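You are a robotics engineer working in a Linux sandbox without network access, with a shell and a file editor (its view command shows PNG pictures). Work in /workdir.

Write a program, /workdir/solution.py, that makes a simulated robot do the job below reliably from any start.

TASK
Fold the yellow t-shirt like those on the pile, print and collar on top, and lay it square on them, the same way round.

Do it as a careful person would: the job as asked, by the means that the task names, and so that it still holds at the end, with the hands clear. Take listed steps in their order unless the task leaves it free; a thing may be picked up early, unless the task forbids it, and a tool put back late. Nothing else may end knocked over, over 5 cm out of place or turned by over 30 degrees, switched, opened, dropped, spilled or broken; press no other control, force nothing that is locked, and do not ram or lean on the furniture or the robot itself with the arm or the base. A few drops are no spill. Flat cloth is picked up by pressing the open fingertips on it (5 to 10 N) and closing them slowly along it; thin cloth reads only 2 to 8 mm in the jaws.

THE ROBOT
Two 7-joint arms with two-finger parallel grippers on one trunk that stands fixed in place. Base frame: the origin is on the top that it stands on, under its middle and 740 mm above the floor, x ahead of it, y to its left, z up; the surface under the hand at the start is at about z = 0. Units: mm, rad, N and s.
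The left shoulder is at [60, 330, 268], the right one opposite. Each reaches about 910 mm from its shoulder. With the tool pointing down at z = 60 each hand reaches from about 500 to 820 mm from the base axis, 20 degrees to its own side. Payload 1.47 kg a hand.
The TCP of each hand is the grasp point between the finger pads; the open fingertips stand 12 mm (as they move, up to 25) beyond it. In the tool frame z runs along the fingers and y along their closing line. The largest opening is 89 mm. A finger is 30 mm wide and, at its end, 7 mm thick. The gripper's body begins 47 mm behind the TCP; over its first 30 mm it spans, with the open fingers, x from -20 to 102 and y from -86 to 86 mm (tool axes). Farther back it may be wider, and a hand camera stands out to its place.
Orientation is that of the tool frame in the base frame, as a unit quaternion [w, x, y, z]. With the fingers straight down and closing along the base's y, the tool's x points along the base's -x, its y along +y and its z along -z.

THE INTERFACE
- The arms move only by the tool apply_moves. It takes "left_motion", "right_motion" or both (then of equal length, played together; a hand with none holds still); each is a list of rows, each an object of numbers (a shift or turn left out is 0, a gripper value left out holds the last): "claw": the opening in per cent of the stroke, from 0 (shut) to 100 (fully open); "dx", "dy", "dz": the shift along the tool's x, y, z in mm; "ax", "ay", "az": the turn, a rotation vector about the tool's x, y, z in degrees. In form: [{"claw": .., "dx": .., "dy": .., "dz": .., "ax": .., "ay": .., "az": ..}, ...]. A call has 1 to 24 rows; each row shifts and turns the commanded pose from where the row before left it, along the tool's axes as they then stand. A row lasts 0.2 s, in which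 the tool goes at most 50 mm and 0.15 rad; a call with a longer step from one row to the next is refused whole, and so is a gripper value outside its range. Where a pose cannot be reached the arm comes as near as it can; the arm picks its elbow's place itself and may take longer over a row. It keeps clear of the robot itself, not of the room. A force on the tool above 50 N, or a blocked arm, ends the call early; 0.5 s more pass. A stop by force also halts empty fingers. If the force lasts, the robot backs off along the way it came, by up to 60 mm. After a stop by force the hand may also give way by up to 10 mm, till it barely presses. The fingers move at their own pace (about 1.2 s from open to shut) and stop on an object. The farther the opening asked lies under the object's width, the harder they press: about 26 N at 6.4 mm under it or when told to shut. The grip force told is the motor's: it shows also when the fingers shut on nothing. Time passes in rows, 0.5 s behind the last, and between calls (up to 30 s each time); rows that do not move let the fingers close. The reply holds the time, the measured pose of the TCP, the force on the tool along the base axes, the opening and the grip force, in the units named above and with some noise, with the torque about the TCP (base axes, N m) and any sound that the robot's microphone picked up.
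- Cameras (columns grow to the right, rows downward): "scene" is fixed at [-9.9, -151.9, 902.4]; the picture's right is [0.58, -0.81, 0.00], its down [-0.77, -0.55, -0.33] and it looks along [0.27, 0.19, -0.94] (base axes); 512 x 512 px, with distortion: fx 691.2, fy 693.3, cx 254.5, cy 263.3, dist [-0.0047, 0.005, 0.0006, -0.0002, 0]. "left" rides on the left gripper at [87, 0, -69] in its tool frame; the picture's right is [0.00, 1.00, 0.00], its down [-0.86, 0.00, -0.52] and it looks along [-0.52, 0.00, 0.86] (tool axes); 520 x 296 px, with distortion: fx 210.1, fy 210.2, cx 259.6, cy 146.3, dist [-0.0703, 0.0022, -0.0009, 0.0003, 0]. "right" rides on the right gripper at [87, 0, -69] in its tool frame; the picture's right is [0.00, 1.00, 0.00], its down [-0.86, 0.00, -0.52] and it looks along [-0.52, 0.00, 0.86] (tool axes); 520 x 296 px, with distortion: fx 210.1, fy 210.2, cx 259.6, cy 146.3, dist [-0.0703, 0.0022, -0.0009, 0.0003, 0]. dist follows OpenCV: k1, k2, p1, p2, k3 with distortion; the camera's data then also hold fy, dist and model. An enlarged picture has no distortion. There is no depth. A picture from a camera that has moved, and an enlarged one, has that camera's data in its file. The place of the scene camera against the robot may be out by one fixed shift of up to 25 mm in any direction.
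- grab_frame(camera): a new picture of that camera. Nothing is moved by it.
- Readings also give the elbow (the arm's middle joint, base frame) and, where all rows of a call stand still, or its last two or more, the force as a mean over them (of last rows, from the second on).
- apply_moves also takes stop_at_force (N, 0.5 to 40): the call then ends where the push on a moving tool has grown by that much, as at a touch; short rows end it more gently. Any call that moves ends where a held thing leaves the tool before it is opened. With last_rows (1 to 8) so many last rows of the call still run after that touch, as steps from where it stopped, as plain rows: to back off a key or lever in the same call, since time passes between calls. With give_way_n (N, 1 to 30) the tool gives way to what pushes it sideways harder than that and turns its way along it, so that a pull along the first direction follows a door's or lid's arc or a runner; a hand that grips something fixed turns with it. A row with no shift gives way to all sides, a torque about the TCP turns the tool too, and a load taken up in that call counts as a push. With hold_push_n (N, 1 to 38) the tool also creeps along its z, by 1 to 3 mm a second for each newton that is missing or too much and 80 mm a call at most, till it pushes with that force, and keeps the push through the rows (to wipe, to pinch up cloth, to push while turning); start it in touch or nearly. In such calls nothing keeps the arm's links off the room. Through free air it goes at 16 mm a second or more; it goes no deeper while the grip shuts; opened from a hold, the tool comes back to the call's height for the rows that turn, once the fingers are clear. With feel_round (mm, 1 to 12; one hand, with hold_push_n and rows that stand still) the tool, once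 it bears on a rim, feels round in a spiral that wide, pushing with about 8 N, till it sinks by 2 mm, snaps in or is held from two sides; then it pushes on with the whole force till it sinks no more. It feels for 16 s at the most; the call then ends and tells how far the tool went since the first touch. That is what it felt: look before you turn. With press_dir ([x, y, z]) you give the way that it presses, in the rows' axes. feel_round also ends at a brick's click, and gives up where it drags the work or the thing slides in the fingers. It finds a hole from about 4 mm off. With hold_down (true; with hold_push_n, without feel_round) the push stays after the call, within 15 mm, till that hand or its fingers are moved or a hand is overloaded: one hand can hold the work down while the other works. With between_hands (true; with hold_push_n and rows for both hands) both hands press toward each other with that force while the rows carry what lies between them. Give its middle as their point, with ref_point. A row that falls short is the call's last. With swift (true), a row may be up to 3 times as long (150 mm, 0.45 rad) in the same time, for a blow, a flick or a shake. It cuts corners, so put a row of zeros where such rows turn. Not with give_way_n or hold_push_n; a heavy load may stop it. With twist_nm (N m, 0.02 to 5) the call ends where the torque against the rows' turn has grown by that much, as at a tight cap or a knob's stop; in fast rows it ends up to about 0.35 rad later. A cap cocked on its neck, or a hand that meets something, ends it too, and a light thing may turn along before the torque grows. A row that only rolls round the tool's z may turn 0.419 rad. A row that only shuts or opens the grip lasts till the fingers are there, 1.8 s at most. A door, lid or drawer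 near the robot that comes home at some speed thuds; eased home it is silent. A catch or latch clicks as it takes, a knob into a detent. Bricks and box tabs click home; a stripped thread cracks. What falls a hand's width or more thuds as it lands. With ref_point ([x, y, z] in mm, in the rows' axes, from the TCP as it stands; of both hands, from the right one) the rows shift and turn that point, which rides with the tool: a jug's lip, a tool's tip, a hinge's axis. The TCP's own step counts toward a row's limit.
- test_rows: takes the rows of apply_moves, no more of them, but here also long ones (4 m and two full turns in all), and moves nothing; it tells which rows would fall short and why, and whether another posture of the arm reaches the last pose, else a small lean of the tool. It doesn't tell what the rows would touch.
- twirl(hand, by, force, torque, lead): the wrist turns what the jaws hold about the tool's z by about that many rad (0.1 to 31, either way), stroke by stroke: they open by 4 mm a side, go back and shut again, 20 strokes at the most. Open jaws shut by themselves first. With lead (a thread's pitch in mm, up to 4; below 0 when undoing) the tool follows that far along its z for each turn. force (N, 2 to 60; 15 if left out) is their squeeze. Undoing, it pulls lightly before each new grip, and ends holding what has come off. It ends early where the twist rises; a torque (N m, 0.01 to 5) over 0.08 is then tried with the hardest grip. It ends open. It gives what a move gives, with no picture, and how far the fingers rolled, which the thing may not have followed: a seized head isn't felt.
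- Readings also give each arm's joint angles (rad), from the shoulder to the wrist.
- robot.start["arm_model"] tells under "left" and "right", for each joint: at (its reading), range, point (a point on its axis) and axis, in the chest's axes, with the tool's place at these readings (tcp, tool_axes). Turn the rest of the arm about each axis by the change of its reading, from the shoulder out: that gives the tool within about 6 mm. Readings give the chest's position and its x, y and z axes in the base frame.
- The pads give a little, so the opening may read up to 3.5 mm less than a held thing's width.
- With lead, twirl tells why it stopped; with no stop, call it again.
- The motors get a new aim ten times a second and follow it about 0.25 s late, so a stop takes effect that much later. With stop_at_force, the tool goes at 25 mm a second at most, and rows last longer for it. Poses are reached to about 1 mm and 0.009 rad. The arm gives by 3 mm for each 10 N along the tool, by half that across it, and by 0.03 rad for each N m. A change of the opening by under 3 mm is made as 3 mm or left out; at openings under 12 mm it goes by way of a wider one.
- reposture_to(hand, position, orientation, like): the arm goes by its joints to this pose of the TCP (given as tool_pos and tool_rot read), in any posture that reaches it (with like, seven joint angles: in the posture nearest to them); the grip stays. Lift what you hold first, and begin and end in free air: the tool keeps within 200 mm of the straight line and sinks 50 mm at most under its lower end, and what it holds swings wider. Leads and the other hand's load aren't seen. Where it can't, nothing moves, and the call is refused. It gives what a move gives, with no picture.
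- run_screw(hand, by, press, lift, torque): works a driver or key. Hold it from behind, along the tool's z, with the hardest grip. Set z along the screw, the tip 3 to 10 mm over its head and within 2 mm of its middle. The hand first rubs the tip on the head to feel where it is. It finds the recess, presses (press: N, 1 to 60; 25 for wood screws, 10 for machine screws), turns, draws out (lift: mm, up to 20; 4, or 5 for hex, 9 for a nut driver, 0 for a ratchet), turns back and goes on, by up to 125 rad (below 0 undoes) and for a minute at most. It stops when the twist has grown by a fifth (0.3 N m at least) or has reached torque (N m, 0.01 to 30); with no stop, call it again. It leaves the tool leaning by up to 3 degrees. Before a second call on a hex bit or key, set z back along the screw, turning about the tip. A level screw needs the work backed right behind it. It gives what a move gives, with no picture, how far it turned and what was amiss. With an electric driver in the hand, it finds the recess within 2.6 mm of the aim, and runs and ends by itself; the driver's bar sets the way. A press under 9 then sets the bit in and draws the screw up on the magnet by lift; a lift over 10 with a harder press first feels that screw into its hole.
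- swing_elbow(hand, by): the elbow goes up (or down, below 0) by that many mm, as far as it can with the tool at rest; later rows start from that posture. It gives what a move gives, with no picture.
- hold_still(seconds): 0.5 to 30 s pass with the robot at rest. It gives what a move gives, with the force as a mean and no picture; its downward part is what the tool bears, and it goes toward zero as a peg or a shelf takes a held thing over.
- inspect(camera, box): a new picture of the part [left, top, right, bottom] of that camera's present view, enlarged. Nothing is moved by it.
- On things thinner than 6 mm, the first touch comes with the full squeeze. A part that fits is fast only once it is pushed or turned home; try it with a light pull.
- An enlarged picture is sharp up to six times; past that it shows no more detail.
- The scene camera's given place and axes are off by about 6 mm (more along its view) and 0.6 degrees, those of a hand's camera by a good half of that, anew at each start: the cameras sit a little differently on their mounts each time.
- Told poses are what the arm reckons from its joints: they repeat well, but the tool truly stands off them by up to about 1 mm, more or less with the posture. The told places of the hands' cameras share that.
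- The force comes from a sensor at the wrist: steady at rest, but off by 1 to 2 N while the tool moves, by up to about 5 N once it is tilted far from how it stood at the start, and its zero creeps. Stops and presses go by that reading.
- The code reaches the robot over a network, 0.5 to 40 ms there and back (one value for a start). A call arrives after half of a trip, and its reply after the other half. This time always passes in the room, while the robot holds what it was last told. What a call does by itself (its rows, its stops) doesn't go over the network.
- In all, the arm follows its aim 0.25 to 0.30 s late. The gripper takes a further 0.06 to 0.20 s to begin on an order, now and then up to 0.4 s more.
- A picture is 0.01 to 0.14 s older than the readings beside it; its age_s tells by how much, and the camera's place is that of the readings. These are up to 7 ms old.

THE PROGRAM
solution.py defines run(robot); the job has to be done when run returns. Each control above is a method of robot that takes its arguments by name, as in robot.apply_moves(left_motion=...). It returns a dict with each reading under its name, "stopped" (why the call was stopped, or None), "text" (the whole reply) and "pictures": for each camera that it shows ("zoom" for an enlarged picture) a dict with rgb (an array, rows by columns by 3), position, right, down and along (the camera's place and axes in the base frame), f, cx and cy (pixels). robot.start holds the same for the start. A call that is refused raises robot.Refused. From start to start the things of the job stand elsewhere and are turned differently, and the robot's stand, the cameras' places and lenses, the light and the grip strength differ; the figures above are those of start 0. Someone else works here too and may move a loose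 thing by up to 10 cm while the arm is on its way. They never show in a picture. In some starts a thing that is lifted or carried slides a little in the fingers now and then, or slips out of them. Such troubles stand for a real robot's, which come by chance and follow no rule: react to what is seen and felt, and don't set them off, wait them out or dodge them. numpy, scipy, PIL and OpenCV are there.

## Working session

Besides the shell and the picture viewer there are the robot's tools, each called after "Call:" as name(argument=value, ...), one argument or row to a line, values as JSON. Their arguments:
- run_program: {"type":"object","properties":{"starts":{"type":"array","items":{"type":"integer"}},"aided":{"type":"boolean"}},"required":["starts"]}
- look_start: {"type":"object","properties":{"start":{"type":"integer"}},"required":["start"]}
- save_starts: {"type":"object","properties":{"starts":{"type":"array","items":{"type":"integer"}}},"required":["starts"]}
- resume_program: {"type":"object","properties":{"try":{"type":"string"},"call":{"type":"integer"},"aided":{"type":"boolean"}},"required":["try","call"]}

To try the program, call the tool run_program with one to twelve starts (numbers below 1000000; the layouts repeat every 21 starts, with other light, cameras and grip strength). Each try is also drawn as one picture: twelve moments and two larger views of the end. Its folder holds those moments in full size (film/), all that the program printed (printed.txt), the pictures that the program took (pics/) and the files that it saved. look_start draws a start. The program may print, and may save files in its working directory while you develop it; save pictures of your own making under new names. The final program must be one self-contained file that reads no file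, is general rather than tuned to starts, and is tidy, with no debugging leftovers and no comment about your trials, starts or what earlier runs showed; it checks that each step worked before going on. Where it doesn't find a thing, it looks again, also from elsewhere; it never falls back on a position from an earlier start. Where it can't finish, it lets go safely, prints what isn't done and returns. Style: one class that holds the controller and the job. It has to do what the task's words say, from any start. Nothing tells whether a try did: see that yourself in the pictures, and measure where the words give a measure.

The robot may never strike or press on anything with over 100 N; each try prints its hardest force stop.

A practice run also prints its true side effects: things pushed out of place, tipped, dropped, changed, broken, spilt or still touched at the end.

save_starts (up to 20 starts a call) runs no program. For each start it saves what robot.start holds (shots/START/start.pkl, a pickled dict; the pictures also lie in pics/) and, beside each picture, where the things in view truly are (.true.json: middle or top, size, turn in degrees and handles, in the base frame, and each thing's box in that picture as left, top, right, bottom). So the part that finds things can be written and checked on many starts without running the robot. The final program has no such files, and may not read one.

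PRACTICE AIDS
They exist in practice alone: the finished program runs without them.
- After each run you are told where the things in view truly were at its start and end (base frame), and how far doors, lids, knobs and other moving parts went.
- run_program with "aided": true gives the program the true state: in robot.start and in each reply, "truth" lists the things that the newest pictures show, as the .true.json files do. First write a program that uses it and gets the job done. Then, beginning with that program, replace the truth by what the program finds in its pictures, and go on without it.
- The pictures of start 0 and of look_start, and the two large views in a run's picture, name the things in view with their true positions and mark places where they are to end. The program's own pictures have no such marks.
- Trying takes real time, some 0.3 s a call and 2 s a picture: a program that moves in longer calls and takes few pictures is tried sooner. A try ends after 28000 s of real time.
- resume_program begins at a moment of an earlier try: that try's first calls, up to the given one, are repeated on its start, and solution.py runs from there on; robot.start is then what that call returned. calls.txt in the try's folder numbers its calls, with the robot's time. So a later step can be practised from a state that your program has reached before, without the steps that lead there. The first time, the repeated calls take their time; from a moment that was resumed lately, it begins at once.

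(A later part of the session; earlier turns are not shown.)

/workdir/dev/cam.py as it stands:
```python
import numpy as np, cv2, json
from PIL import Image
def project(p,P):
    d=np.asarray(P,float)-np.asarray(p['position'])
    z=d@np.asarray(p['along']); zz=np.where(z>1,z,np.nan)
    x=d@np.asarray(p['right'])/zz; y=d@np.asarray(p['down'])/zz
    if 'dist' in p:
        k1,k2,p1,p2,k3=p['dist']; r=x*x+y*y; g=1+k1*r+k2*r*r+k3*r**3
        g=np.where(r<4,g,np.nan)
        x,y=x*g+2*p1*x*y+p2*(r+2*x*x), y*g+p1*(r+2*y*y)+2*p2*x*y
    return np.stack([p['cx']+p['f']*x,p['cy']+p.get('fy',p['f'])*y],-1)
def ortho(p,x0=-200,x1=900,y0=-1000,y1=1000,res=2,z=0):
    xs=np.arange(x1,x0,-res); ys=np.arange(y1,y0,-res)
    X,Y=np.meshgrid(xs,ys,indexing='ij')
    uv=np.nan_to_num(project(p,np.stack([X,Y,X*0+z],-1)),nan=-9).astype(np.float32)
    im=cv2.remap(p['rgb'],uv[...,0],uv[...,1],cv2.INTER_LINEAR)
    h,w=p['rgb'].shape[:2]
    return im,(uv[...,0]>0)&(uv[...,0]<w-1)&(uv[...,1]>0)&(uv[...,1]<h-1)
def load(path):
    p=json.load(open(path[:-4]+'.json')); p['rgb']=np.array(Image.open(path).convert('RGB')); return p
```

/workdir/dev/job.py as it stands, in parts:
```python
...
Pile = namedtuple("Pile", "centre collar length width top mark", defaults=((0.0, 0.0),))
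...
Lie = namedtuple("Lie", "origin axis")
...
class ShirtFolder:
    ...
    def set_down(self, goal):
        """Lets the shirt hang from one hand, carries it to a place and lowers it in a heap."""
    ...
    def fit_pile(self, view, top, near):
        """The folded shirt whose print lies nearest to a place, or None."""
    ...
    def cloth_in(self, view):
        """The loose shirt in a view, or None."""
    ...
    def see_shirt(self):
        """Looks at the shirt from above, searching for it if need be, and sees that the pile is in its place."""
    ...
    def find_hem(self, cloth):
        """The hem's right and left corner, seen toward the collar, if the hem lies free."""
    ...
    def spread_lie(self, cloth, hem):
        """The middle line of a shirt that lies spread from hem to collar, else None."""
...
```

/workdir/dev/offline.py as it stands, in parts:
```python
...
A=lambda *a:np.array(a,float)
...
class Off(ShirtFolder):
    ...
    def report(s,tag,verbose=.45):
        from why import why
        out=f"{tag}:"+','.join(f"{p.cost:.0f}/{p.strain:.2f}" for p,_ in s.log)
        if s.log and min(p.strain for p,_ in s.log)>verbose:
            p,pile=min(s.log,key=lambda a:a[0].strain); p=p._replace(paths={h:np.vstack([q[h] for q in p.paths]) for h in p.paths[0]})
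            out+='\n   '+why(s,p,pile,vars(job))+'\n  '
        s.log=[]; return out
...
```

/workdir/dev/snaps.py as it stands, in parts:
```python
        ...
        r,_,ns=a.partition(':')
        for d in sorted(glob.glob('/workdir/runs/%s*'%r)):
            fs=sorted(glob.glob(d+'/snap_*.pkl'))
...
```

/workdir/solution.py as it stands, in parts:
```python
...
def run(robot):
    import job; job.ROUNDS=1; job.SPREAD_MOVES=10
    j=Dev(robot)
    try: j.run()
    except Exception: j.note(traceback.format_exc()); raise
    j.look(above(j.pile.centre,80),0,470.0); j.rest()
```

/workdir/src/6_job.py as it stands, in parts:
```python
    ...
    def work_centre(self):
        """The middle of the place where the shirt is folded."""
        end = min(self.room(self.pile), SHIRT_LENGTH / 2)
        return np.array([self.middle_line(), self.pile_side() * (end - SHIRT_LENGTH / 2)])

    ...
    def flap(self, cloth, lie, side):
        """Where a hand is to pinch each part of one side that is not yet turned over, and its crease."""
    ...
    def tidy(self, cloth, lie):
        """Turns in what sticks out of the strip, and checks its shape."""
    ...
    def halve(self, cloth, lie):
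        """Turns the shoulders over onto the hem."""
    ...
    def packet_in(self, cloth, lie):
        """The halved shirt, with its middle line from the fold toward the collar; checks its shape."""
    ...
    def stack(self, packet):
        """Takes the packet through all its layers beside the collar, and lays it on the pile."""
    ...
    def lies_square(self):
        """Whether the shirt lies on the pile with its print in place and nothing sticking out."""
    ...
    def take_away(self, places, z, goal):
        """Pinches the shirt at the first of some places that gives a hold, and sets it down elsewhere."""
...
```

```bash
cd /workdir; cat > dev/replay.py <<'E'
import sys,pickle,glob; sys.path.insert(0,'/workdir/dev')
from offline import *
class Rep(Off):
    def load(s,run,n):
        f=glob.glob('/workdir/runs/%s*/snap_%03d.pkl'%(run,n))[0]
        d=pickle.load(open(f,'rb')); s.far,s.ends=d['far'],d['ends']; s.pile=Pile(*d['pile']); s.view=d.get('view',[d['picture']]); s.truth=d['truth']; return s.view
    def look(s,*a): return 'left',s.view
    def note(s,*w): print(*w)
    def cloth(s,run,n): return s.cloth_in(s.load(run,n))
E
cat > tmp/t.py <<'E'
import sys; sys.path.insert(0,'dev')
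from replay import *
j=Rep(4)
j.load('038',152); p=j.fit_pile(j.view,j.pile.top,j.pile.centre); print(p)
c=j.cloth('026',102); lie=j.spread_lie(c,j.find_hem(c)); print(lie,j.flap(c,lie,1),j.flap(c,lie,-1))
j.load('038',136); j.pile=p; j.spot=A(360,-50); c=j.see_shirt(); print(j.flap(c,lie,1)); c,lie=j.tidy(c,lie); j.halve(c,lie)
c=j.cloth('038',149); pk=j.packet_in(c,Lie(lie.origin,-lie.axis)); print(pk); j.stack(pk)
for r,n in (('038',177),):
    j.load(r,n); j.pile=p; print(j.lies_square())
j.holding={'left'}; j.now={'left_opening':3,'right_opening':0}; j.rest=lambda *a:0; j.reposture=lambda *a:0; j.set_down(j.work_centre()); print(j.report('set'))
j.holding={'left'}; j.take_away([p.centre],65,j.work_centre()); print(j.report('take'))
E
python3 tmp/t.py
```

```text
Pile(centre=array([348.38, 314.33]), collar=np.float64(-178.78112483024597), length=np.float64(213.11775155192498), width=np.float64(179.46579321475605), top=np.float64(52.74505605671181), mark=array([-39.29,  -0.19]))
Lie(origin=array([ 359.23, -248.  ]), axis=array([0.04, 1.  ])) {'right': (array([ 228.81, -221.14]), np.float64(89.0)), 'left': (array([200.42,  97.46]), np.float64(94.0))} {'right': (array([ 487.35, -224.73]), np.float64(89.0)), 'left': (array([533.37,  73.25]), np.float64(94.0))}
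{}
strip [81. 81. 82. 90. 93. 96. 95. 93. 92. 92. 91. 90.] [84. 89. 91. 90. 89. 89. 90. 89. 91. 92. 93. 95.]
strip widths [0.15 5.07] length 428.48515010939633 neck -4.045317723749857
halve [409.3  403.04] [-74.05  65.95]
packet [-7.84  3.95] crooked 0.3748741640738827 print [58.37  0.71] neck 2.2958767381464256
picks [180.33 -72.69 180.33  72.83] 209.63314096200958 [206.64 192.33]
Packet(lie=Lie(origin=array([369.76, -55.49]), axis=array([-0.1, -1. ])), picks=array([[180.33, -72.69],
       [180.33,  72.83]]), length=np.float64(209.63314096200958))
square [18.26 -0.46  6.95 24.48] print off [ 5.43 20.79]
False
set:131/11.05,8/0.01,14/0.03,0/0.00
take:0/0.00,0/0.00
```

Call:
run_program(
  starts=[0,1,2,3,5,6,8,9,10,13,15,19],
  aided=true,
)

```text
start 0: the program ran to its end; ended at 367 s after 177 calls; force stops 0; side effects: none; picture: runs/039_start0/film.png
truly, at the start (base frame, mm): yellow t-shirt middle [197.0, -81.0, 26.0], its own corners (two of the hem, then the upper outer ends) [[213.0, -91.0, 1.0], [191.0, -28.0, 1.0], [176.0, 11.0, 5.0], [248.0, -166.0, 1.0]], the middle of its top edge [218.0, 32.0, 1.0], 24% lying open; folded yellow t-shirt middle [265.0, -425.0, 52.0], turned -96.0 degrees; folded yellow t-shirt middle [270.0, -424.0, 31.0], turned -95.0 degrees; folded yellow t-shirt middle [264.0, -432.0, 10.0], turned -97.0 degrees
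truly, at the end (base frame, mm): yellow t-shirt middle [380.0, 152.0, 18.0], its own corners (two of the hem, then the upper outer ends) [[394.0, 280.0, 27.0], [413.0, 215.0, 2.0], [410.0, 40.0, 1.0], [421.0, 87.0, 16.0]], the middle of its top edge [338.0, 10.0, 10.0], 31% lying open; folded yellow t-shirt middle [265.0, -425.0, 52.0], turned -96.0 degrees; folded yellow t-shirt middle [270.0, -424.0, 31.0], turned -95.0 degrees; folded yellow t-shirt middle [264.0, -432.0, 10.0], turned -97.0 degrees
Not done: the shirt would not lie flat

start 1: the program ran to its end; ended at 65 s after 32 calls; force stops 0; side effects: kid pile was pushed out of place; picture: runs/039_start1/film.png
truly, at the start (base frame, mm): yellow t-shirt middle [215.0, 195.0, 26.0], its own corners (two of the hem, then the upper outer ends) [[233.0, 189.0, 1.0], [197.0, 245.0, 1.0], [174.0, 281.0, 5.0], [284.0, 124.0, 1.0]], the middle of its top edge [210.0, 310.0, 1.0], 24% lying open; folded yellow t-shirt middle [204.0, -80.0, 52.0], turned -104.0 degrees; folded yellow t-shirt middle [210.0, -82.0, 31.0], turned -103.0 degrees; folded yellow t-shirt middle [203.0, -85.0, 10.0], turned -105.0 degrees
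truly, at the end (base frame, mm): yellow t-shirt middle [215.0, 194.0, 25.0], its own corners (two of the hem, then the upper outer ends) [[233.0, 189.0, 1.0], [197.0, 245.0, 1.0], [174.0, 280.0, 5.0], [284.0, 124.0, 1.0]], the middle of its top edge [209.0, 312.0, 1.0], 24% lying open; folded yellow t-shirt middle [343.0, -422.0, 52.0], turned -81.0 degrees; folded yellow t-shirt middle [348.0, -414.0, 31.0], turned -76.0 degrees; folded yellow t-shirt middle [332.0, -393.0, 10.0], turned -74.0 degrees
Not done: stopped in row 3 (right hand): the held thing left the tool; the commanded pose is now the measured one

start 2: the program ran to its end; ended at 372 s after 186 calls; force stops 0; side effects: none; picture: runs/039_start2/film.png
truly, at the start (base frame, mm): yellow t-shirt middle [349.0, 244.0, 26.0], its own corners (two of the hem, then the upper outer ends) [[335.0, 256.0, 1.0], [348.0, 190.0, 1.0], [356.0, 149.0, 5.0], [312.0, 335.0, 1.0]], the middle of its top edge [311.0, 135.0, 1.0], 24% lying open; folded yellow t-shirt middle [221.0, 534.0, 52.0], turned 91.0 degrees; folded yellow t-shirt middle [213.0, 528.0, 31.0], turned 92.0 degrees; folded yellow t-shirt middle [221.0, 536.0, 10.0], turned 89.0 degrees
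truly, at the end (base frame, mm): yellow t-shirt middle [372.0, 101.0, 14.0], its own corners (two of the hem, then the upper outer ends) [[359.0, 294.0, 29.0], [414.0, 94.0, 38.0], [312.0, -88.0, 5.0], [375.0, 126.0, 1.0]], the middle of its top edge [437.0, -39.0, 10.0], 41% lying open; folded yellow t-shirt middle [221.0, 534.0, 52.0], turned 91.0 degrees; folded yellow t-shirt middle [213.0, 528.0, 31.0], turned 92.0 degrees; folded yellow t-shirt middle [221.0, 536.0, 10.0], turned 89.0 degrees
Not done: the shirt would not lie flat

start 3: the program ran to its end; ended at 313 s after 171 calls; force stops 0; side effects: none; picture: runs/039_start3/film.png
truly, at the start (base frame, mm): yellow t-shirt middle [253.0, 15.0, 26.0], its own corners (two of the hem, then the upper outer ends) [[235.0, 18.0, 1.0], [281.0, -31.0, 1.0], [310.0, -61.0, 5.0], [172.0, 72.0, 1.0]], the middle of its top edge [280.0, -97.0, 1.0], 24% lying open; folded yellow t-shirt middle [318.0, 348.0, 52.0], turned 111.0 degrees; folded yellow t-shirt middle [315.0, 344.0, 31.0], turned 112.0 degrees; folded yellow t-shirt middle [318.0, 349.0, 10.0], turned 109.0 degrees
truly, at the end (base frame, mm): yellow t-shirt middle [374.0, -30.0, 7.0], its own corners (two of the hem, then the upper outer ends) [[422.0, -248.0, 14.0], [315.0, -251.0, 18.0], [388.0, 79.0, 31.0], [417.0, 43.0, 23.0]], the middle of its top edge [385.0, 163.0, 2.0], 55% lying open; folded yellow t-shirt middle [318.0, 348.0, 52.0], turned 111.0 degrees; folded yellow t-shirt middle [315.0, 344.0, 31.0], turned 112.0 degrees; folded yellow t-shirt middle [318.0, 349.0, 10.0], turned 109.0 degrees
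Not done: the halved shirt has the wrong length

start 5: the program crashed; ended at 22 s after 12 calls; force stops 0; side effects: none; picture: runs/039_start5/film.png
truly, at the start (base frame, mm): yellow t-shirt middle [321.0, -74.0, 26.0], its own corners (two of the hem, then the upper outer ends) [[305.0, -64.0, 1.0], [327.0, -127.0, 1.0], [342.0, -166.0, 5.0], [270.0, 11.0, 1.0]], the middle of its top edge [300.0, -187.0, 1.0], 24% lying open; folded yellow t-shirt middle [326.0, 253.0, 52.0], turned 120.0 degrees; folded yellow t-shirt middle [324.0, 251.0, 31.0], turned 121.0 degrees; folded yellow t-shirt middle [326.0, 259.0, 10.0], turned 119.0 degrees
truly, at the end (base frame, mm): yellow t-shirt middle [321.0, -74.0, 26.0], its own corners (two of the hem, then the upper outer ends) [[305.0, -64.0, 1.0], [327.0, -127.0, 1.0], [342.0, -166.0, 5.0], [270.0, 11.0, 1.0]], the middle of its top edge [300.0, -187.0, 1.0], 24% lying open; folded yellow t-shirt middle [326.0, 253.0, 52.0], turned 120.0 degrees; folded yellow t-shirt middle [324.0, 251.0, 31.0], turned 121.0 degrees; folded yellow t-shirt middle [326.0, 259.0, 10.0], turned 119.0 degrees
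Not done: an arm has no room
Traceback (most recent call last):
  File "solution.py", line 8, in run
    j.look(above(j.pile.centre,80),0,470.0); j.rest()
                 ^^^^^^^^^^^^^
AttributeError: 'NoneType' object has no attribute 'centre'

start 6: the program ran to its end; ended at 390 s after 185 calls; force stops 0; side effects: none; picture: runs/039_start6/film.png
truly, at the start (base frame, mm): yellow t-shirt middle [358.0, 182.0, 26.0], its own corners (two of the hem, then the upper outer ends) [[341.0, 190.0, 1.0], [370.0, 130.0, 1.0], [388.0, 92.0, 5.0], [299.0, 261.0, 1.0]], the middle of its top edge [348.0, 67.0, 1.0], 24% lying open; folded yellow t-shirt middle [218.0, 549.0, 52.0], turned 61.0 degrees; folded yellow t-shirt middle [213.0, 543.0, 31.0], turned 62.0 degrees; folded yellow t-shirt middle [221.0, 546.0, 10.0], turned 59.0 degrees
truly, at the end (base frame, mm): yellow t-shirt middle [358.0, -26.0, 5.0], its own corners (two of the hem, then the upper outer ends) [[512.0, -198.0, 30.0], [220.0, -190.0, 7.0], [186.0, 52.0, 1.0], [517.0, 109.0, 17.0]], the middle of its top edge [357.0, 172.0, 2.0], 85% lying open; folded yellow t-shirt middle [218.0, 549.0, 52.0], turned 61.0 degrees; folded yellow t-shirt middle [213.0, 543.0, 31.0], turned 62.0 degrees; folded yellow t-shirt middle [221.0, 546.0, 10.0], turned 59.0 degrees
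Not done: the shirt would not lie flat

start 8: the program crashed; ended at 19 s after 12 calls; force stops 0; side effects: none; picture: runs/039_start8/film.png
truly, at the start (base frame, mm): yellow t-shirt middle [249.0, 135.0, 26.0], its own corners (two of the hem, then the upper outer ends) [[266.0, 128.0, 1.0], [234.0, 186.0, 1.0], [213.0, 223.0, 5.0], [313.0, 59.0, 1.0]], the middle of its top edge [252.0, 250.0, 1.0], 24% lying open; folded yellow t-shirt middle [259.0, -148.0, 52.0], turned -62.0 degrees; folded yellow t-shirt middle [261.0, -146.0, 31.0], turned -61.0 degrees; folded yellow t-shirt middle [259.0, -154.0, 10.0], turned -64.0 degrees
truly, at the end (base frame, mm): yellow t-shirt middle [249.0, 135.0, 26.0], its own corners (two of the hem, then the upper outer ends) [[266.0, 128.0, 1.0], [234.0, 186.0, 1.0], [213.0, 223.0, 5.0], [313.0, 59.0, 1.0]], the middle of its top edge [252.0, 250.0, 1.0], 24% lying open; folded yellow t-shirt middle [259.0, -148.0, 52.0], turned -62.0 degrees; folded yellow t-shirt middle [261.0, -146.0, 31.0], turned -61.0 degrees; folded yellow t-shirt middle [259.0, -154.0, 10.0], turned -64.0 degrees
Not done: an arm has no room
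Traceback (most recent call last):
  File "solution.py", line 8, in run
    j.look(above(j.pile.centre,80),0,470.0); j.rest()
                 ^^^^^^^^^^^^^
AttributeError: 'NoneType' object has no attribute 'centre'

start 9: the program ran to its end; ended at 379 s after 183 calls; force stops 0; side effects: none; picture: runs/039_start9/film.png
truly, at the start (base frame, mm): yellow t-shirt middle [291.0, 351.0, 26.0], its own corners (two of the hem, then the upper outer ends) [[277.0, 363.0, 1.0], [288.0, 297.0, 1.0], [295.0, 256.0, 5.0], [256.0, 443.0, 1.0]], the middle of its top edge [249.0, 243.0, 1.0], 24% lying open; folded yellow t-shirt middle [290.0, 692.0, 52.0], turned 75.0 degrees; folded yellow t-shirt middle [285.0, 693.0, 31.0], turned 76.0 degrees; folded yellow t-shirt middle [292.0, 696.0, 10.0], turned 73.0 degrees
truly, at the end (base frame, mm): yellow t-shirt middle [381.0, 102.0, 17.0], its own corners (two of the hem, then the upper outer ends) [[363.0, 67.0, 2.0], [463.0, -104.0, 10.0], [326.0, -7.0, 1.0], [392.0, 305.0, 34.0]], the middle of its top edge [398.0, 105.0, 35.0], 39% lying open; folded yellow t-shirt middle [290.0, 692.0, 52.0], turned 75.0 degrees; folded yellow t-shirt middle [285.0, 693.0, 31.0], turned 76.0 degrees; folded yellow t-shirt middle [292.0, 696.0, 10.0], turned 73.0 degrees
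Not done: the shirt would not lie flat

start 10: the program ran to its end; ended at 409 s after 234 calls; force stops 0; side effects: none; picture: runs/039_start10/film.png
truly, at the start (base frame, mm): yellow t-shirt middle [308.0, -216.0, 26.0], its own corners (two of the hem, then the upper outer ends) [[294.0, -203.0, 1.0], [303.0, -269.0, 1.0], [309.0, -311.0, 5.0], [276.0, -123.0, 1.0]], the middle of its top edge [263.0, -322.0, 1.0], 24% lying open; folded yellow t-shirt middle [277.0, 111.0, 52.0], turned 79.0 degrees; folded yellow t-shirt middle [272.0, 115.0, 31.0], turned 80.0 degrees; folded yellow t-shirt middle [278.0, 118.0, 10.0], turned 78.0 degrees
truly, at the end (base frame, mm): yellow t-shirt middle [439.0, -77.0, 8.0], its own corners (two of the hem, then the upper outer ends) [[230.0, -211.0, 2.0], [298.0, 13.0, 7.0], [494.0, 88.0, 35.0], [498.0, -319.0, 12.0]], the middle of its top edge [442.0, -69.0, 7.0], 58% lying open; folded yellow t-shirt middle [290.0, 124.0, 52.0], turned 78.0 degrees; folded yellow t-shirt middle [285.0, 126.0, 31.0], turned 78.0 degrees; folded yellow t-shirt middle [286.0, 126.0, 10.0], turned 77.0 degrees
Not done: the shirt would not lie flat; the pile is not in sight

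start 13: the program ran to its end; ended at 383 s after 177 calls; force stops 0; side effects: none; picture: runs/039_start13/film.png
truly, at the start (base frame, mm): yellow t-shirt middle [267.0, 328.0, 26.0], its own corners (two of the hem, then the upper outer ends) [[250.0, 338.0, 1.0], [273.0, 275.0, 1.0], [289.0, 236.0, 5.0], [215.0, 412.0, 1.0]], the middle of its top edge [246.0, 215.0, 1.0], 23% lying open; folded yellow t-shirt middle [213.0, 640.0, 52.0], turned 83.0 degrees; folded yellow t-shirt middle [208.0, 640.0, 31.0], turned 84.0 degrees; folded yellow t-shirt middle [214.0, 648.0, 10.0], turned 81.0 degrees
truly, at the end (base frame, mm): yellow t-shirt middle [340.0, -57.0, 6.0], its own corners (two of the hem, then the upper outer ends) [[498.0, -184.0, 12.0], [202.0, -168.0, 6.0], [167.0, 21.0, 1.0], [505.0, 48.0, 1.0]], the middle of its top edge [339.0, 134.0, 2.0], 78% lying open; folded yellow t-shirt middle [213.0, 640.0, 52.0], turned 83.0 degrees; folded yellow t-shirt middle [208.0, 640.0, 31.0], turned 84.0 degrees; folded yellow t-shirt middle [214.0, 648.0, 10.0], turned 81.0 degrees
Not done: the shirt would not lie flat

start 15: the program ran to its end; ended at 358 s after 181 calls; force stops 0; side effects: none; picture: runs/039_start15/film.png
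truly, at the start (base frame, mm): yellow t-shirt middle [233.0, 148.0, 26.0], its own corners (two of the hem, then the upper outer ends) [[214.0, 147.0, 1.0], [268.0, 108.0, 1.0], [303.0, 84.0, 5.0], [143.0, 188.0, 1.0]], the middle of its top edge [280.0, 43.0, 1.0], 24% lying open; folded yellow t-shirt middle [290.0, 512.0, 52.0], turned 81.0 degrees; folded yellow t-shirt middle [285.0, 514.0, 31.0], turned 82.0 degrees; folded yellow t-shirt middle [292.0, 520.0, 10.0], turned 79.0 degrees
truly, at the end (base frame, mm): yellow t-shirt middle [278.0, -132.0, 18.0], its own corners (two of the hem, then the upper outer ends) [[320.0, -231.0, 16.0], [249.0, -194.0, 16.0], [240.0, -128.0, 16.0], [352.0, -94.0, 14.0]], the middle of its top edge [275.0, -197.0, 38.0], 23% lying open; folded yellow t-shirt middle [290.0, 512.0, 52.0], turned 81.0 degrees; folded yellow t-shirt middle [285.0, 514.0, 31.0], turned 82.0 degrees
Not done: reposture_to was refused: it found no way there; nothing moved

start 19: the program crashed; ended at 21 s after 13 calls; force stops 0; side effects: none; picture: runs/039_start19/film.png
truly, at the start (base frame, mm): yellow t-shirt middle [216.0, -133.0, 26.0], its own corners (two of the hem, then the upper outer ends) [[197.0, -129.0, 1.0], [239.0, -181.0, 1.0], [265.0, -214.0, 5.0], [140.0, -69.0, 1.0]], the middle of its top edge [232.0, -247.0, 1.0], 24% lying open; folded yellow t-shirt middle [274.0, 281.0, 52.0], turned 82.0 degrees; folded yellow t-shirt middle [268.0, 283.0, 31.0], turned 83.0 degrees; folded yellow t-shirt middle [275.0, 290.0, 10.0], turned 81.0 degrees
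truly, at the end (base frame, mm): yellow t-shirt middle [216.0, -133.0, 26.0], its own corners (two of the hem, then the upper outer ends) [[197.0, -129.0, 1.0], [239.0, -181.0, 1.0], [265.0, -214.0, 5.0], [140.0, -69.0, 1.0]], the middle of its top edge [232.0, -247.0, 1.0], 24% lying open; folded yellow t-shirt middle [274.0, 281.0, 52.0], turned 82.0 degrees; folded yellow t-shirt middle [268.0, 283.0, 31.0], turned 83.0 degrees; folded yellow t-shirt middle [275.0, 290.0, 10.0], turned 81.0 degrees
Not done: an arm has no room
Traceback (most recent call last):
  File "solution.py", line 8, in run
    j.look(above(j.pile.centre,80),0,470.0); j.rest()
                 ^^^^^^^^^^^^^
AttributeError: 'NoneType' object has no attribute 'centre'
```

```bash
cd /workdir; for s in 0 2 6; do echo "=== $s"; grep -v "true\|see_shirt" runs/039_start$s/log.txt | cut -c1-170; done
```

```text
=== 0
[1s t=1 c1] > find_pile
[32s t=19 c14]   pile Pile(centre=array([ 263.3, -425. ]), collar=np.float64(-3.366455078125), length=np.float64(214.44875533262922), width=np.float64(181.24709466550783)
[42s t=24 c18]   area 35048 print 0
[42s t=24 c18] > trail [ 270. -196.]
[43s t=24 c18] > pinch 50 plans 2/0.09
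[107s t=35 c22]   grip [4.3]
[275s t=56 c31]   area 57552 print 0
[275s t=56 c31] > trail [268. -84.]
[276s t=56 c31] > pinch 50 plans 0/0.00
[320s t=67 c36]   grip [2.7]
[468s t=85 c44]   area 57072 print 0
[468s t=85 c44] > trail [ 356. -122.]
[469s t=85 c44] > pinch 50 plans 0/0.00
[510s t=97 c49]   grip [5.1]
[627s t=118 c60]   area 64520 print 0
[627s t=118 c60] > lay_out [array([217.1,  43.5]), array([337.8, 351.7])] False
[629s t=118 c60] > pinch plans 5/0.00
[703s t=134 c65]   grip [3.9, 3.9]
[1008s t=164 c80]   area 105540 print 5340
[1008s t=164 c80] > lay_out [array([192.9, 211.6]), array([534.9, 217.6])] True
[1009s t=164 c80] > pinch plans 9/0.02
[1069s t=175 c85]   grip [5.1, 3.5]
[1465s t=206 c100]   area 63976 print 0
[1466s t=206 c100] > trail [202. 216.]
[1466s t=206 c100] > pinch 50 plans 1/0.00
[1517s t=216 c105]   grip [7.0]
[1708s t=240 c117]   area 42016 print 0
[1708s t=240 c117] > trail [400.  34.]
[1709s t=240 c117] > pinch 50 plans 0/0.00
[1755s t=252 c122]   grip [6.2]
[1903s t=273 c134]   area 49124 print 0
[1903s t=273 c134] > trail [320.   6.]
[1903s t=273 c134] > pinch 50 plans 0/0.00
[1957s t=283 c138]   grip [5.1]
[2080s t=302 c146]   area 61696 print 0
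[2080s t=302 c146] > trail [ 358. -116.]
[2081s t=302 c146] > pinch 50 plans 0/0.00
[2122s t=313 c151]   grip [5.5]
[2290s t=333 c162]   area 47984 print 0
[2290s t=333 c162] > trail [444. -34.]
[2291s t=333 c162] > pinch 50 plans 0/0.00
[2325s t=344 c167]   grip [7.4]
[2461s t=358 c171] MISHAP the shirt would not lie flat
[2461s t=358 c171] > return_pile
=== 2
[1s t=1 c1] > find_pile
[32s t=19 c14]   pile Pile(centre=array([220.5, 536.1]), collar=np.float64(-178.75463569164276), length=np.float64(213.13350741107544), width=np.float64(179.2379505838918
[39s t=23 c18]   area 35120 print 0
[39s t=23 c18] > trail [290. 372.]
[40s t=23 c18] > pinch 50 plans 1/0.01
[95s t=32 c22]   grip [4.1]
[263s t=52 c34]   area 55648 print 888
[263s t=52 c34] > trail [476.  76.]
[264s t=52 c34] > pinch 50 plans 0/0.00
[345s t=66 c39]   grip [3.2]
[487s t=84 c47]   area 59508 print 0
[487s t=84 c47] > spread [array([394., 138.]), array([ 386., -322.])]
[488s t=84 c47] > pinch plans 2/0.20
[522s t=96 c52]   grip [4.3, 5.2]
[550s t=99 c53] > stretch 35.10882815132865
[564s t=101 c54]   span 480.0 None
[586s t=104 c57] an arm has no room
[586s t=104 c57] > set_down [360.   0.]
[766s t=133 c70]   area 23092 print 124
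[766s t=133 c70] > trail [376.  98.]
[767s t=133 c70] > pinch 50 plans 0/0.00
[851s t=144 c75]   grip [8.1]
[1133s t=165 c86]   area 46528 print 0
[1133s t=165 c86] > trail [434. -56.]
[1134s t=165 c86] > pinch 50 plans 0/0.00
[1221s t=178 c90]   grip [5.2]
[1333s t=195 c98]   area 63112 print 4940
[1334s t=195 c98] > spread [array([380., 300.]), array([ 504., -188.])]
[1334s t=195 c98] > pinch plans 4/0.37
[1374s t=209 c103]   grip [4.1, 3.5]
[1417s t=213 c104] > stretch 15.0
[1427s t=214 c105]   span 486.0 None
[1455s t=217 c108] an arm has no room
[1455s t=217 c108] > set_down [360.   0.]
[1642s t=242 c121]   area 29284 print 352
[1642s t=242 c121] > trail [452. -80.]
[1642s t=242 c121] > pinch 50 plans 0/0.00
[1687s t=250 c125]   grip [4.1]
[1839s t=274 c138]   area 51584 print 1556
[1840s t=274 c138] > trail [276. -30.]
[1840s t=274 c138] > pinch 50 plans 0/0.00
[1874s t=285 c143]   grip [6.4]
[2026s t=307 c155]   area 43192 print 2696
[2026s t=307 c155] > trail [430. -34.]
[2027s t=307 c155] > pinch 50 plans 0/0.00
[2057s t=318 c160]   grip [4.3]
[2208s t=341 c172]   area 49060 print 0
[2208s t=341 c172] > trail [428. -60.]
[2209s t=341 c172] > pinch 50 plans 0/0.00
[2249s t=352 c177]   grip [5.5]
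[2363s t=365 c181] MISHAP the shirt would not lie flat
[2363s t=365 c181] > return_pile
=== 6
[1s t=1 c1] > find_pile
[32s t=18 c14]   pile Pile(centre=array([219.7, 544.4]), collar=np.float64(149.4207763671875), length=np.float64(215.9073666018145), width=np.float64(182.01691886843736),
[41s t=22 c18]   area 35232 print 0
[41s t=22 c18] > trail [272. 290.]
[43s t=22 c18] > pinch 50 plans 1/0.01
[174s t=34 c22]   grip [6.9]
[344s t=54 c31]   area 70744 print 1304
[344s t=54 c31] > trail [508.  76.]
[345s t=54 c31] > pinch 50 plans 0/0.00
[439s t=70 c36]   grip [3.7]
[566s t=88 c44]   area 46996 print 0
[566s t=88 c44] > spread [array([416., 160.]), array([ 388., -294.])]
[567s t=88 c44] > pinch plans 5/0.43
[647s t=103 c49]   grip [3.7, 6.9]
[677s t=106 c50] > stretch 37.136952370345824
[693s t=108 c51]   span 480.0 None
[702s t=109 c52] an arm has no room
[702s t=109 c52] > set_down [360.   0.]
[887s t=129 c64]   area 22352 print 200
[887s t=129 c64] > trail [372.  54.]
[887s t=129 c64] > pinch 50 plans 0/0.00
[1101s t=144 c69]   grip [7.6]
[1297s t=163 c80]   area 44604 print 0
[1298s t=163 c80] > trail [436. -14.]
[1298s t=163 c80] > pinch 50 plans 0/0.00
[1342s t=170 c84]   grip [5.3]
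[1487s t=186 c92]   area 56232 print 0
[1487s t=186 c92] > spread [array([390., 304.]), array([ 486., -162.])]
[1488s t=186 c92] > pinch plans 1/0.01
[1580s t=203 c97]   grip [6.0, 6.4]
[1624s t=206 c98] > stretch 26.23931922624618
[1644s t=208 c99]   span 480.0 None
[1763s t=227 c109]   area 81148 print 0
[1763s t=227 c109] > spread [array([254., -64.]), array([526., 254.])]
[1764s t=227 c109] > pinch plans 4/0.28
[1865s t=241 c114]   grip [6.4, 4.4]
[1902s t=244 c115] > stretch 54.893864594497785
[1919s t=246 c116]   span 419.0 stopped in row 4 (left hand): the force on the tool changed by as much as was asked; the commanded pose now lies on the row's line, as far
[2047s t=265 c128]   area 84160 print 456
[2047s t=265 c128] > lay_out [array([ 242.9, -146.1]), array([300.1, 155.1])] True
[2049s t=265 c128] > pinch plans 5/0.02
[2117s t=281 c133]   grip [4.4, 3.7]
[2320s t=307 c145]   area 118840 print 0
[2320s t=307 c145] > lay_out [array([ 510.3, -204.1]), array([ 199.8, -216.2])] False
[2321s t=307 c145] > pinch plans 7/0.05
[2362s t=320 c151]   grip [4.4, 3.7]
[2551s t=348 c165]   area 123992 print 0
[2552s t=348 c165] > lay_out [array([ 515.5, -219.9]), array([ 207.5, -227.6])] False
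[2553s t=348 c165] > pinch plans 7/0.08
[2590s t=360 c171]   grip [4.4, 3.9]
[2720s t=379 c178] MISHAP the shirt would not lie flat
[2720s t=379 c178] > return_pile
```

```bash
cd /workdir; python3 dev/snaps.py 039_start0:s2.. 039_start2:s2.. box=100,620,-400,400 res=2.5
```

```text
(no output)
```

View /workdir/tmp/a.png

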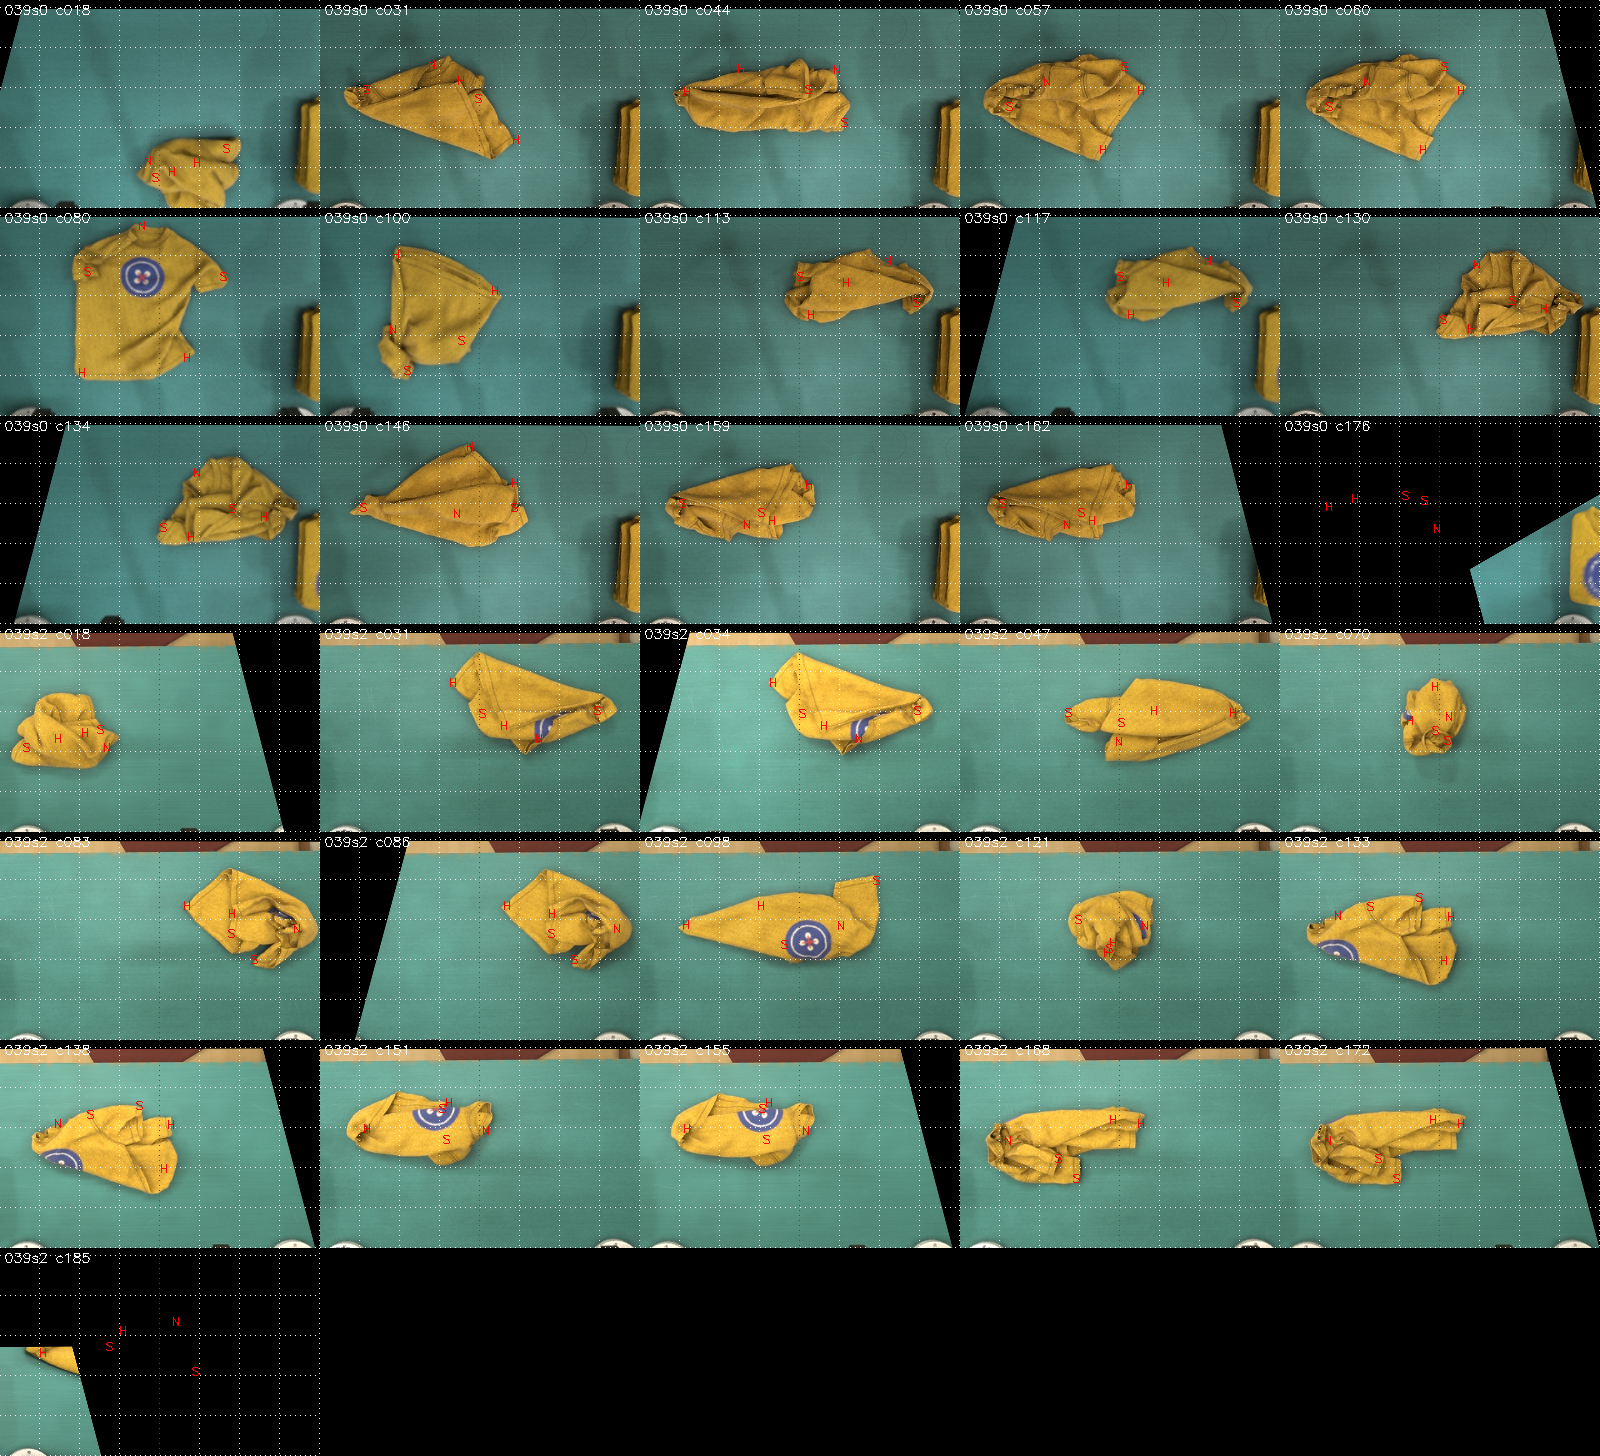

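```bash
cd /workdir; for s in 3 9 10 13 15 1; do echo "=== $s"; grep -v "true\|see_shirt\|> pinch" runs/039_start$s/log.txt | cut -c1-150 | sed -E 's/^\[[0-9]+s t=[0-9]+ /[/; s/array//g; s/np.float64//g' | awk '/grip|area/{printf "%s", substr($0,index($0,"]")+2); next}{printf "\n%s",$0}'; echo; done
```

```text
=== 3

[c1] > find_pile
[c14]   pile Pile(centre=([327.4, 350.7]), collar=(-157.96377182006836), length=(214.99772388532585), width=np.float  area 33852 print 0
[c17] > trail [142.  94.]  grip [6.8]  area 43772 print 0
[c30] > trail [460. -20.]  grip [4.4]  area 54324 print 5860
[c42] > spread [([394., 194.]), ([ 440., -248.])]  grip [3.6, 4.0]
[c48] > stretch 40.417644436043844
[c49]   span 480.0 None  area 93676 print 6108
[c59] > spread [([242.,  14.]), ([ 542., -320.])]  grip [3.6, 6.1]
[c65] > stretch 37.355907696605755
[c66]   span 454.0 stopped in row 4 (right hand): the force on the tool changed by as much as was asked; the commanded pose now lies on the  area 104596 print 56
[c74] > lay_out [([ 233.7, -237.6]), ([238.1,  72.5])] False  grip [2.9, 2.9]  area 137384 print 0
[c95] > fold_side Lie(origin=([ 370.3, -247.1]), axis=([0., 1.])) -1  grip [3.6, 4.8]
[c102] crease right [ 25.5 121.8] 101.83576753183658 89.34345968202445
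[c103] crease left [333.7 148.7] 114.1431535509225 94.34345968202445  area 109544 print 0
[c111] > fold_side Lie(origin=([ 370.3, -247.1]), axis=([0., 1.])) 1  grip [4.0, 3.6]
[c118] crease right [ 14.2 123.6] 107.90050639835785 89.34345968202445
[c119] crease left [328.8 182. ] 98.57199092298522 94.34345968202445  area 79556 print 0
[c127] strip [90. 91. 91. 94. 95. 93. 92. 93. 92. 92. 97. 98.] [86. 90. 91. 94. 95. 95. 96. 95. 95. 92. 91. 93.]
[c127] strip widths [3.6 9.5] length 437.82927613765287 neck -15.83975717238313
[c127] > halve Lie(origin=([ 381. , -254.9]), axis=([-0.,  1.]))
[c127] halve [413.  418.3] [-85.8  54.2]  area 79104 print 0
[c139] > halve Lie(origin=([ 381. , -254.9]), axis=([-0.,  1.]))
[c139] halve [407.1 406.4] [-82.6  57.4]  area 80232 print 0
[c151] > halve Lie(origin=([ 381. , -254.9]), axis=([-0.,  1.]))
[c151] halve [411.1 414.3] [-83.3  56.7]  area 80352 print 0  area 80332 print 0
[c165] MISHAP the halved shirt has the wrong length
[c165] > return_pile
=== 9

[c1] > find_pile
[c14]   pile Pile(centre=([289.7, 682.9]), collar=(164.05460357666016), length=(216.80966948247294), width=np.float6  area 35056 print 0
[c17] > trail [236. 470.]  grip [3.6]  area 57400 print 1380
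[c31] > trail [520. 102.]  grip [3.6]  area 54528 print 1500
[c44] > spread [([344., 174.]), ([ 406., -304.])]  grip [4.8, 3.2]
[c50] > stretch 22.803702952528766
[c51]   span 480.0 None
[c54] an arm has no room
[c54] > set_down [360.   0.]  area 24112 print 520
[c67] > trail [326.  68.]  grip [6.4]  area 31456 print 0
[c83] > trail [ 256. -176.]  grip [4.4]  area 49860 print 0
[c95] > spread [([396., 312.]), ([ 460., -138.])]  grip [4.4, 5.2]
[c101] > stretch 36.798795356179994
[c102]   span 465.0 stopped in row 4 (right hand): the force on the tool changed by as much as was asked; the commanded pose now lies on t  area 100184 print 0
[c115] > lay_out [([ 257.5, -131.4]), ([272.6, 180.9])] False  grip [2.4, 4.4]  area 138340 print 6612
[c133] > lay_out [([ 518.3, -225.5]), ([ 199.3, -211.2])] True  grip [2.4, 3.6]  area 99252 print 0
[c152] > trail [ 170. -224.]  grip [3.6]  area 59356 print 0
[c169] > trail [446. -82.]  grip [4.4]
[c178] MISHAP the shirt would not lie flat
[c178] > return_pile
=== 10

[c1] > find_pile
[c14]   pile Pile(centre=([284.9, 114.4]), collar=(170.5376739501953), length=(216.0359709377842), width=(  area 34848 print 0
[c19] > shove [ 80. 226.] plans 0/0.01 7/0.04 2/0.08
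[c24] > check_pile plans 0/0.01
[c27]   pile Pile(centre=([350.6, 299.5]), collar=(166.82744598388672), length=(216.33532744099955), width=np.float6  area 34936 print 0
[c31] > trail [260. -90.]  grip [6.7]  area 62452 print 0
[c43] > trail [ 376. -316.]  grip [3.7]  area 59136 print 0
[c55] > spread [([384., 174.]), ([ 420., -302.])]  grip [7.0, 3.7]
[c61] > stretch 25.344535604966637
[c62]   span 480.0 None  area 93580 print 6088
[c72] > spread [([ 250., -196.]), ([542., 140.])]  grip [6.7, 3.7]
[c78] > stretch 41.24569548413979
[c79]   span 443.0 stopped in row 4 (right hand): the force on the tool changed by as much as was asked; the commanded pose now lies on the  area 96748 print 700
[c87] > lay_out [([ 248.3, -225.6]), ([291.7,  86.4])] False
[c94] the fingers missed the cloth  area 98064 print 704
[c99] > lay_out [([ 246.4, -224.8]), ([288.7,  91.1])] False
[c106] the fingers missed the cloth  area 98348 print 692
[c111] > lay_out [([ 235.7, -219.6]), ([288.3,  93.7])] False
[c118] the fingers missed the cloth  area 98592 print 688
[c123] > lay_out [([ 233.1, -216.7]), ([290.3,  96.5])] False
[c130] the fingers missed the cloth  area 99108 print 728
[c135] > lay_out [([ 229.5, -211.8]), ([286.4, 102.4])] False
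[c142] the fingers missed the cloth  area 98580 print 712
[c147] > lay_out [([ 235.8, -213.5]), ([270.8,  90.8])] False
[c154] the fingers missed the cloth
[c154] MISHAP the shirt would not lie flat
[c154] > return_pile
[c154] > shove [ -66. -185.] plans 2/0.05
[c160] > check_pile plans 2/0.05
[c163] > find_pile
=== 13

[c1] > find_pile
[c14]   pile Pile(centre=([220.3, 635. ]), collar=(173.8844985961914), length=(217.7939231580459), width=(  area 34920 print 0
[c17] > trail [196. 438.]  grip [6.8]  area 59088 print 0
[c31] > trail [506. 118.]  grip [5.2]  area 58744 print 0
[c44] > spread [([482., 150.]), ([ 366., -304.])]  grip [3.6, 4.8]
[c50] > stretch 29.43931454163942
[c51]   span 480.0 None  area 96464 print 0
[c62] > spread [([ 218., -144.]), ([522., 240.])]  grip [5.2, 2.8]
[c68] > stretch 24.628019361388
[c69]   span 480.0 None  area 100648 print 0
[c79] > lay_out [([ 230.3, -153.7]), ([221.4, 156.4])] True  grip [4.0, 4.4]  area 121792 print 0
[c95] > lay_out [([ 487.1, -218. ]), ([ 177. , -224.1])] False  grip [3.2, 5.2]  area 120532 print 0
[c111] > lay_out [([ 497.4, -220. ]), ([ 178.8, -213.8])] False  grip [3.6, 4.8]  area 120548 print 0
[c127] > lay_out [([ 497.1, -226.9]), ([ 174.3, -217.6])] False  grip [4.0, 4.8]  area 121292 print 0
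[c143] > lay_out [([ 503.1, -226.9]), ([ 178.3, -217.7])] False  grip [4.0, 4.4]  area 121224 print 0
[c159] > lay_out [([ 504.9, -229.3]), ([ 180.7, -217.7])] False  grip [4.0, 4.4]
[c170] MISHAP the shirt would not lie flat
[c170] > return_pile
=== 15

[c1] > find_pile
[c14]   pile Pile(centre=([291.4, 515.9]), collar=(172.56858825683594), length=(214.63361411272643), width=np.float6  area 35132 print 0
[c17] > trail [106. 208.]  grip [4.8]  area 54944 print 0
[c31] > trail [462.  98.]  grip [3.5]  area 51300 print 0
[c43] > spread [([350., 140.]), ([ 332., -312.])]  grip [3.5, 7.5]
[c49] > stretch 37.02546474139271
[c50]   span 480.0 None  area 80340 print 0
[c58] > spread [([ 224., -124.]), ([476., 218.])]  grip [4.0, 4.5]
[c64] > stretch 54.43059158093092
[c65]   span 473.0 stopped in row 6 (left hand): the force on the tool changed by as much as was asked; the commanded pose now lies on the   area 84996 print 0
[c73] > lay_out [([ 230.1, -142.8]), ([226. , 165.6])] True
[c80] the fingers missed the cloth  area 84288 print 0
[c85] > lay_out [([ 214.6, -146.5]), ([224.2, 161.9])] True  grip [1.5, 4.8]  area 116508 print 0
[c103] > lay_out [([ 421.2, -197.9]), ([ 115. , -207.3])] False
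[c104] reposture_to was refused: it found no way there; nothing moved  area 115056 print 0
[c109] > lay_out [([ 425.4, -207.8]), ([ 121.1, -218.5])] False  grip [4.5, 3.2]  area 133052 print 0
[c125] > fold_side Lie(origin=([ 284.8, -217.3]), axis=([-0.1,  1. ])) -1  grip [3.2, 4.5]
[c132] crease right [ 12.3 129.3] 104.61275311904637 88.86158034274189
[c133] crease left [331.1 179.6] 125.5304590458042 93.86158034274189  area 99912 print 0
[c141] > fold_side Lie(origin=([ 284.8, -217.3]), axis=([-0.1,  1. ])) 1  grip [5.2, 4.0]
[c148] crease right [ 24.  113.8] 102.93001040474341 88.86158034274189
[c149] crease left [308.8 163.6] 108.2809465762185 93.86158034274189  area 67660 print 0
[c157] strip [88. 84. 84. 81. 84. 84. 84. 83. 84. 86. 89. 87.] [67. 72. 80. 82. 85. 85. 86. 86. 85. 86. 86. 86.]
[c157] strip widths [-15.3  -5.9] length 419.3711520288553 neck -4.744460431137615
[c157] > halve Lie(origin=([ 289.1, -238.1]), axis=([-0.1,  1. ]))
[c157] halve [395.5 398.7] [-74.7  65.3]  grip [2.5, 2.0]  area 33332 print 5820
[c170] packet [-9.6 -2.1] crooked 0.47334214025623794 print [46.9 -3.7] neck -12.667844316287482
[c170] picks [172.4 -74.  172.4  72.2] 205.377411025944 [184.4 199.2]
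[c170] > bring_pile Packet(lie=Lie(origin=([268.5, -46.9]), axis=([ 0.1, -1. ])), picks=([[172.4, -74. ],
       [172.4,  72.2]]), length=(205.377411025944))
[c170] > check_pile
[c175]   pile Pile(centre=([290.2, 514.8]), collar=(171.8698959350586), length=(214.44655692328195), width=np.flo
[c175] > stack Packet(lie=Lie(origin=([268.5, -46.9]), axis=([ 0.1, -1. ])), picks=([[172.4, -74. ],
       [172.4,  72.2]]), length=(205.377411025944)) plans 18/0.03 27/0.03
[c176] MISHAP reposture_to was refused: it found no way there; nothing moved
[c176] > return_pile
=== 1

[c1] > find_pile
[c14]   pile Pile(centre=([201.4, -76.9]), collar=(-11.309928894042969), length=(215.37435282985456), width=np.float  area 33860 print 0
[c19] > shove [ 122. -360.] plans 10/0.00 191/1.48 11/0.22 17/0.42
[c26] MISHAP stopped in row 3 (right hand): the held thing left the tool; the commanded pose is now the measured one plans 0/0.01
[c26] > return_pile
```

```bash
cd /workdir; cat > dev/steps.py <<'E'
"steps.py RUN... : the last look before each action"
import sys,glob,re,subprocess
args=[]
for r in sys.argv[1:]:
    if '=' in r: args.append(r); continue
    for d in sorted(glob.glob('/workdir/runs/%s'%r)):
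        ns=[m for m in re.findall(r'c(\d+)\]   area',open(d+'/log.txt').read())]
        args.append(d.split('/')[-1]+':'+','.join(ns))
subprocess.run(['python3','/workdir/dev/snaps.py',*args])
E
sed -i "s#glob.glob('/workdir/runs/%s\*'%r)#glob.glob('/workdir/runs/%s'%(r if 'start' in r else r+'*'))#" dev/snaps.py; python3 dev/steps.py 039_start3 039_start6 039_start9 039_start13 box=100,600,-380,380 res=2.8
```

```text
(no output)
```

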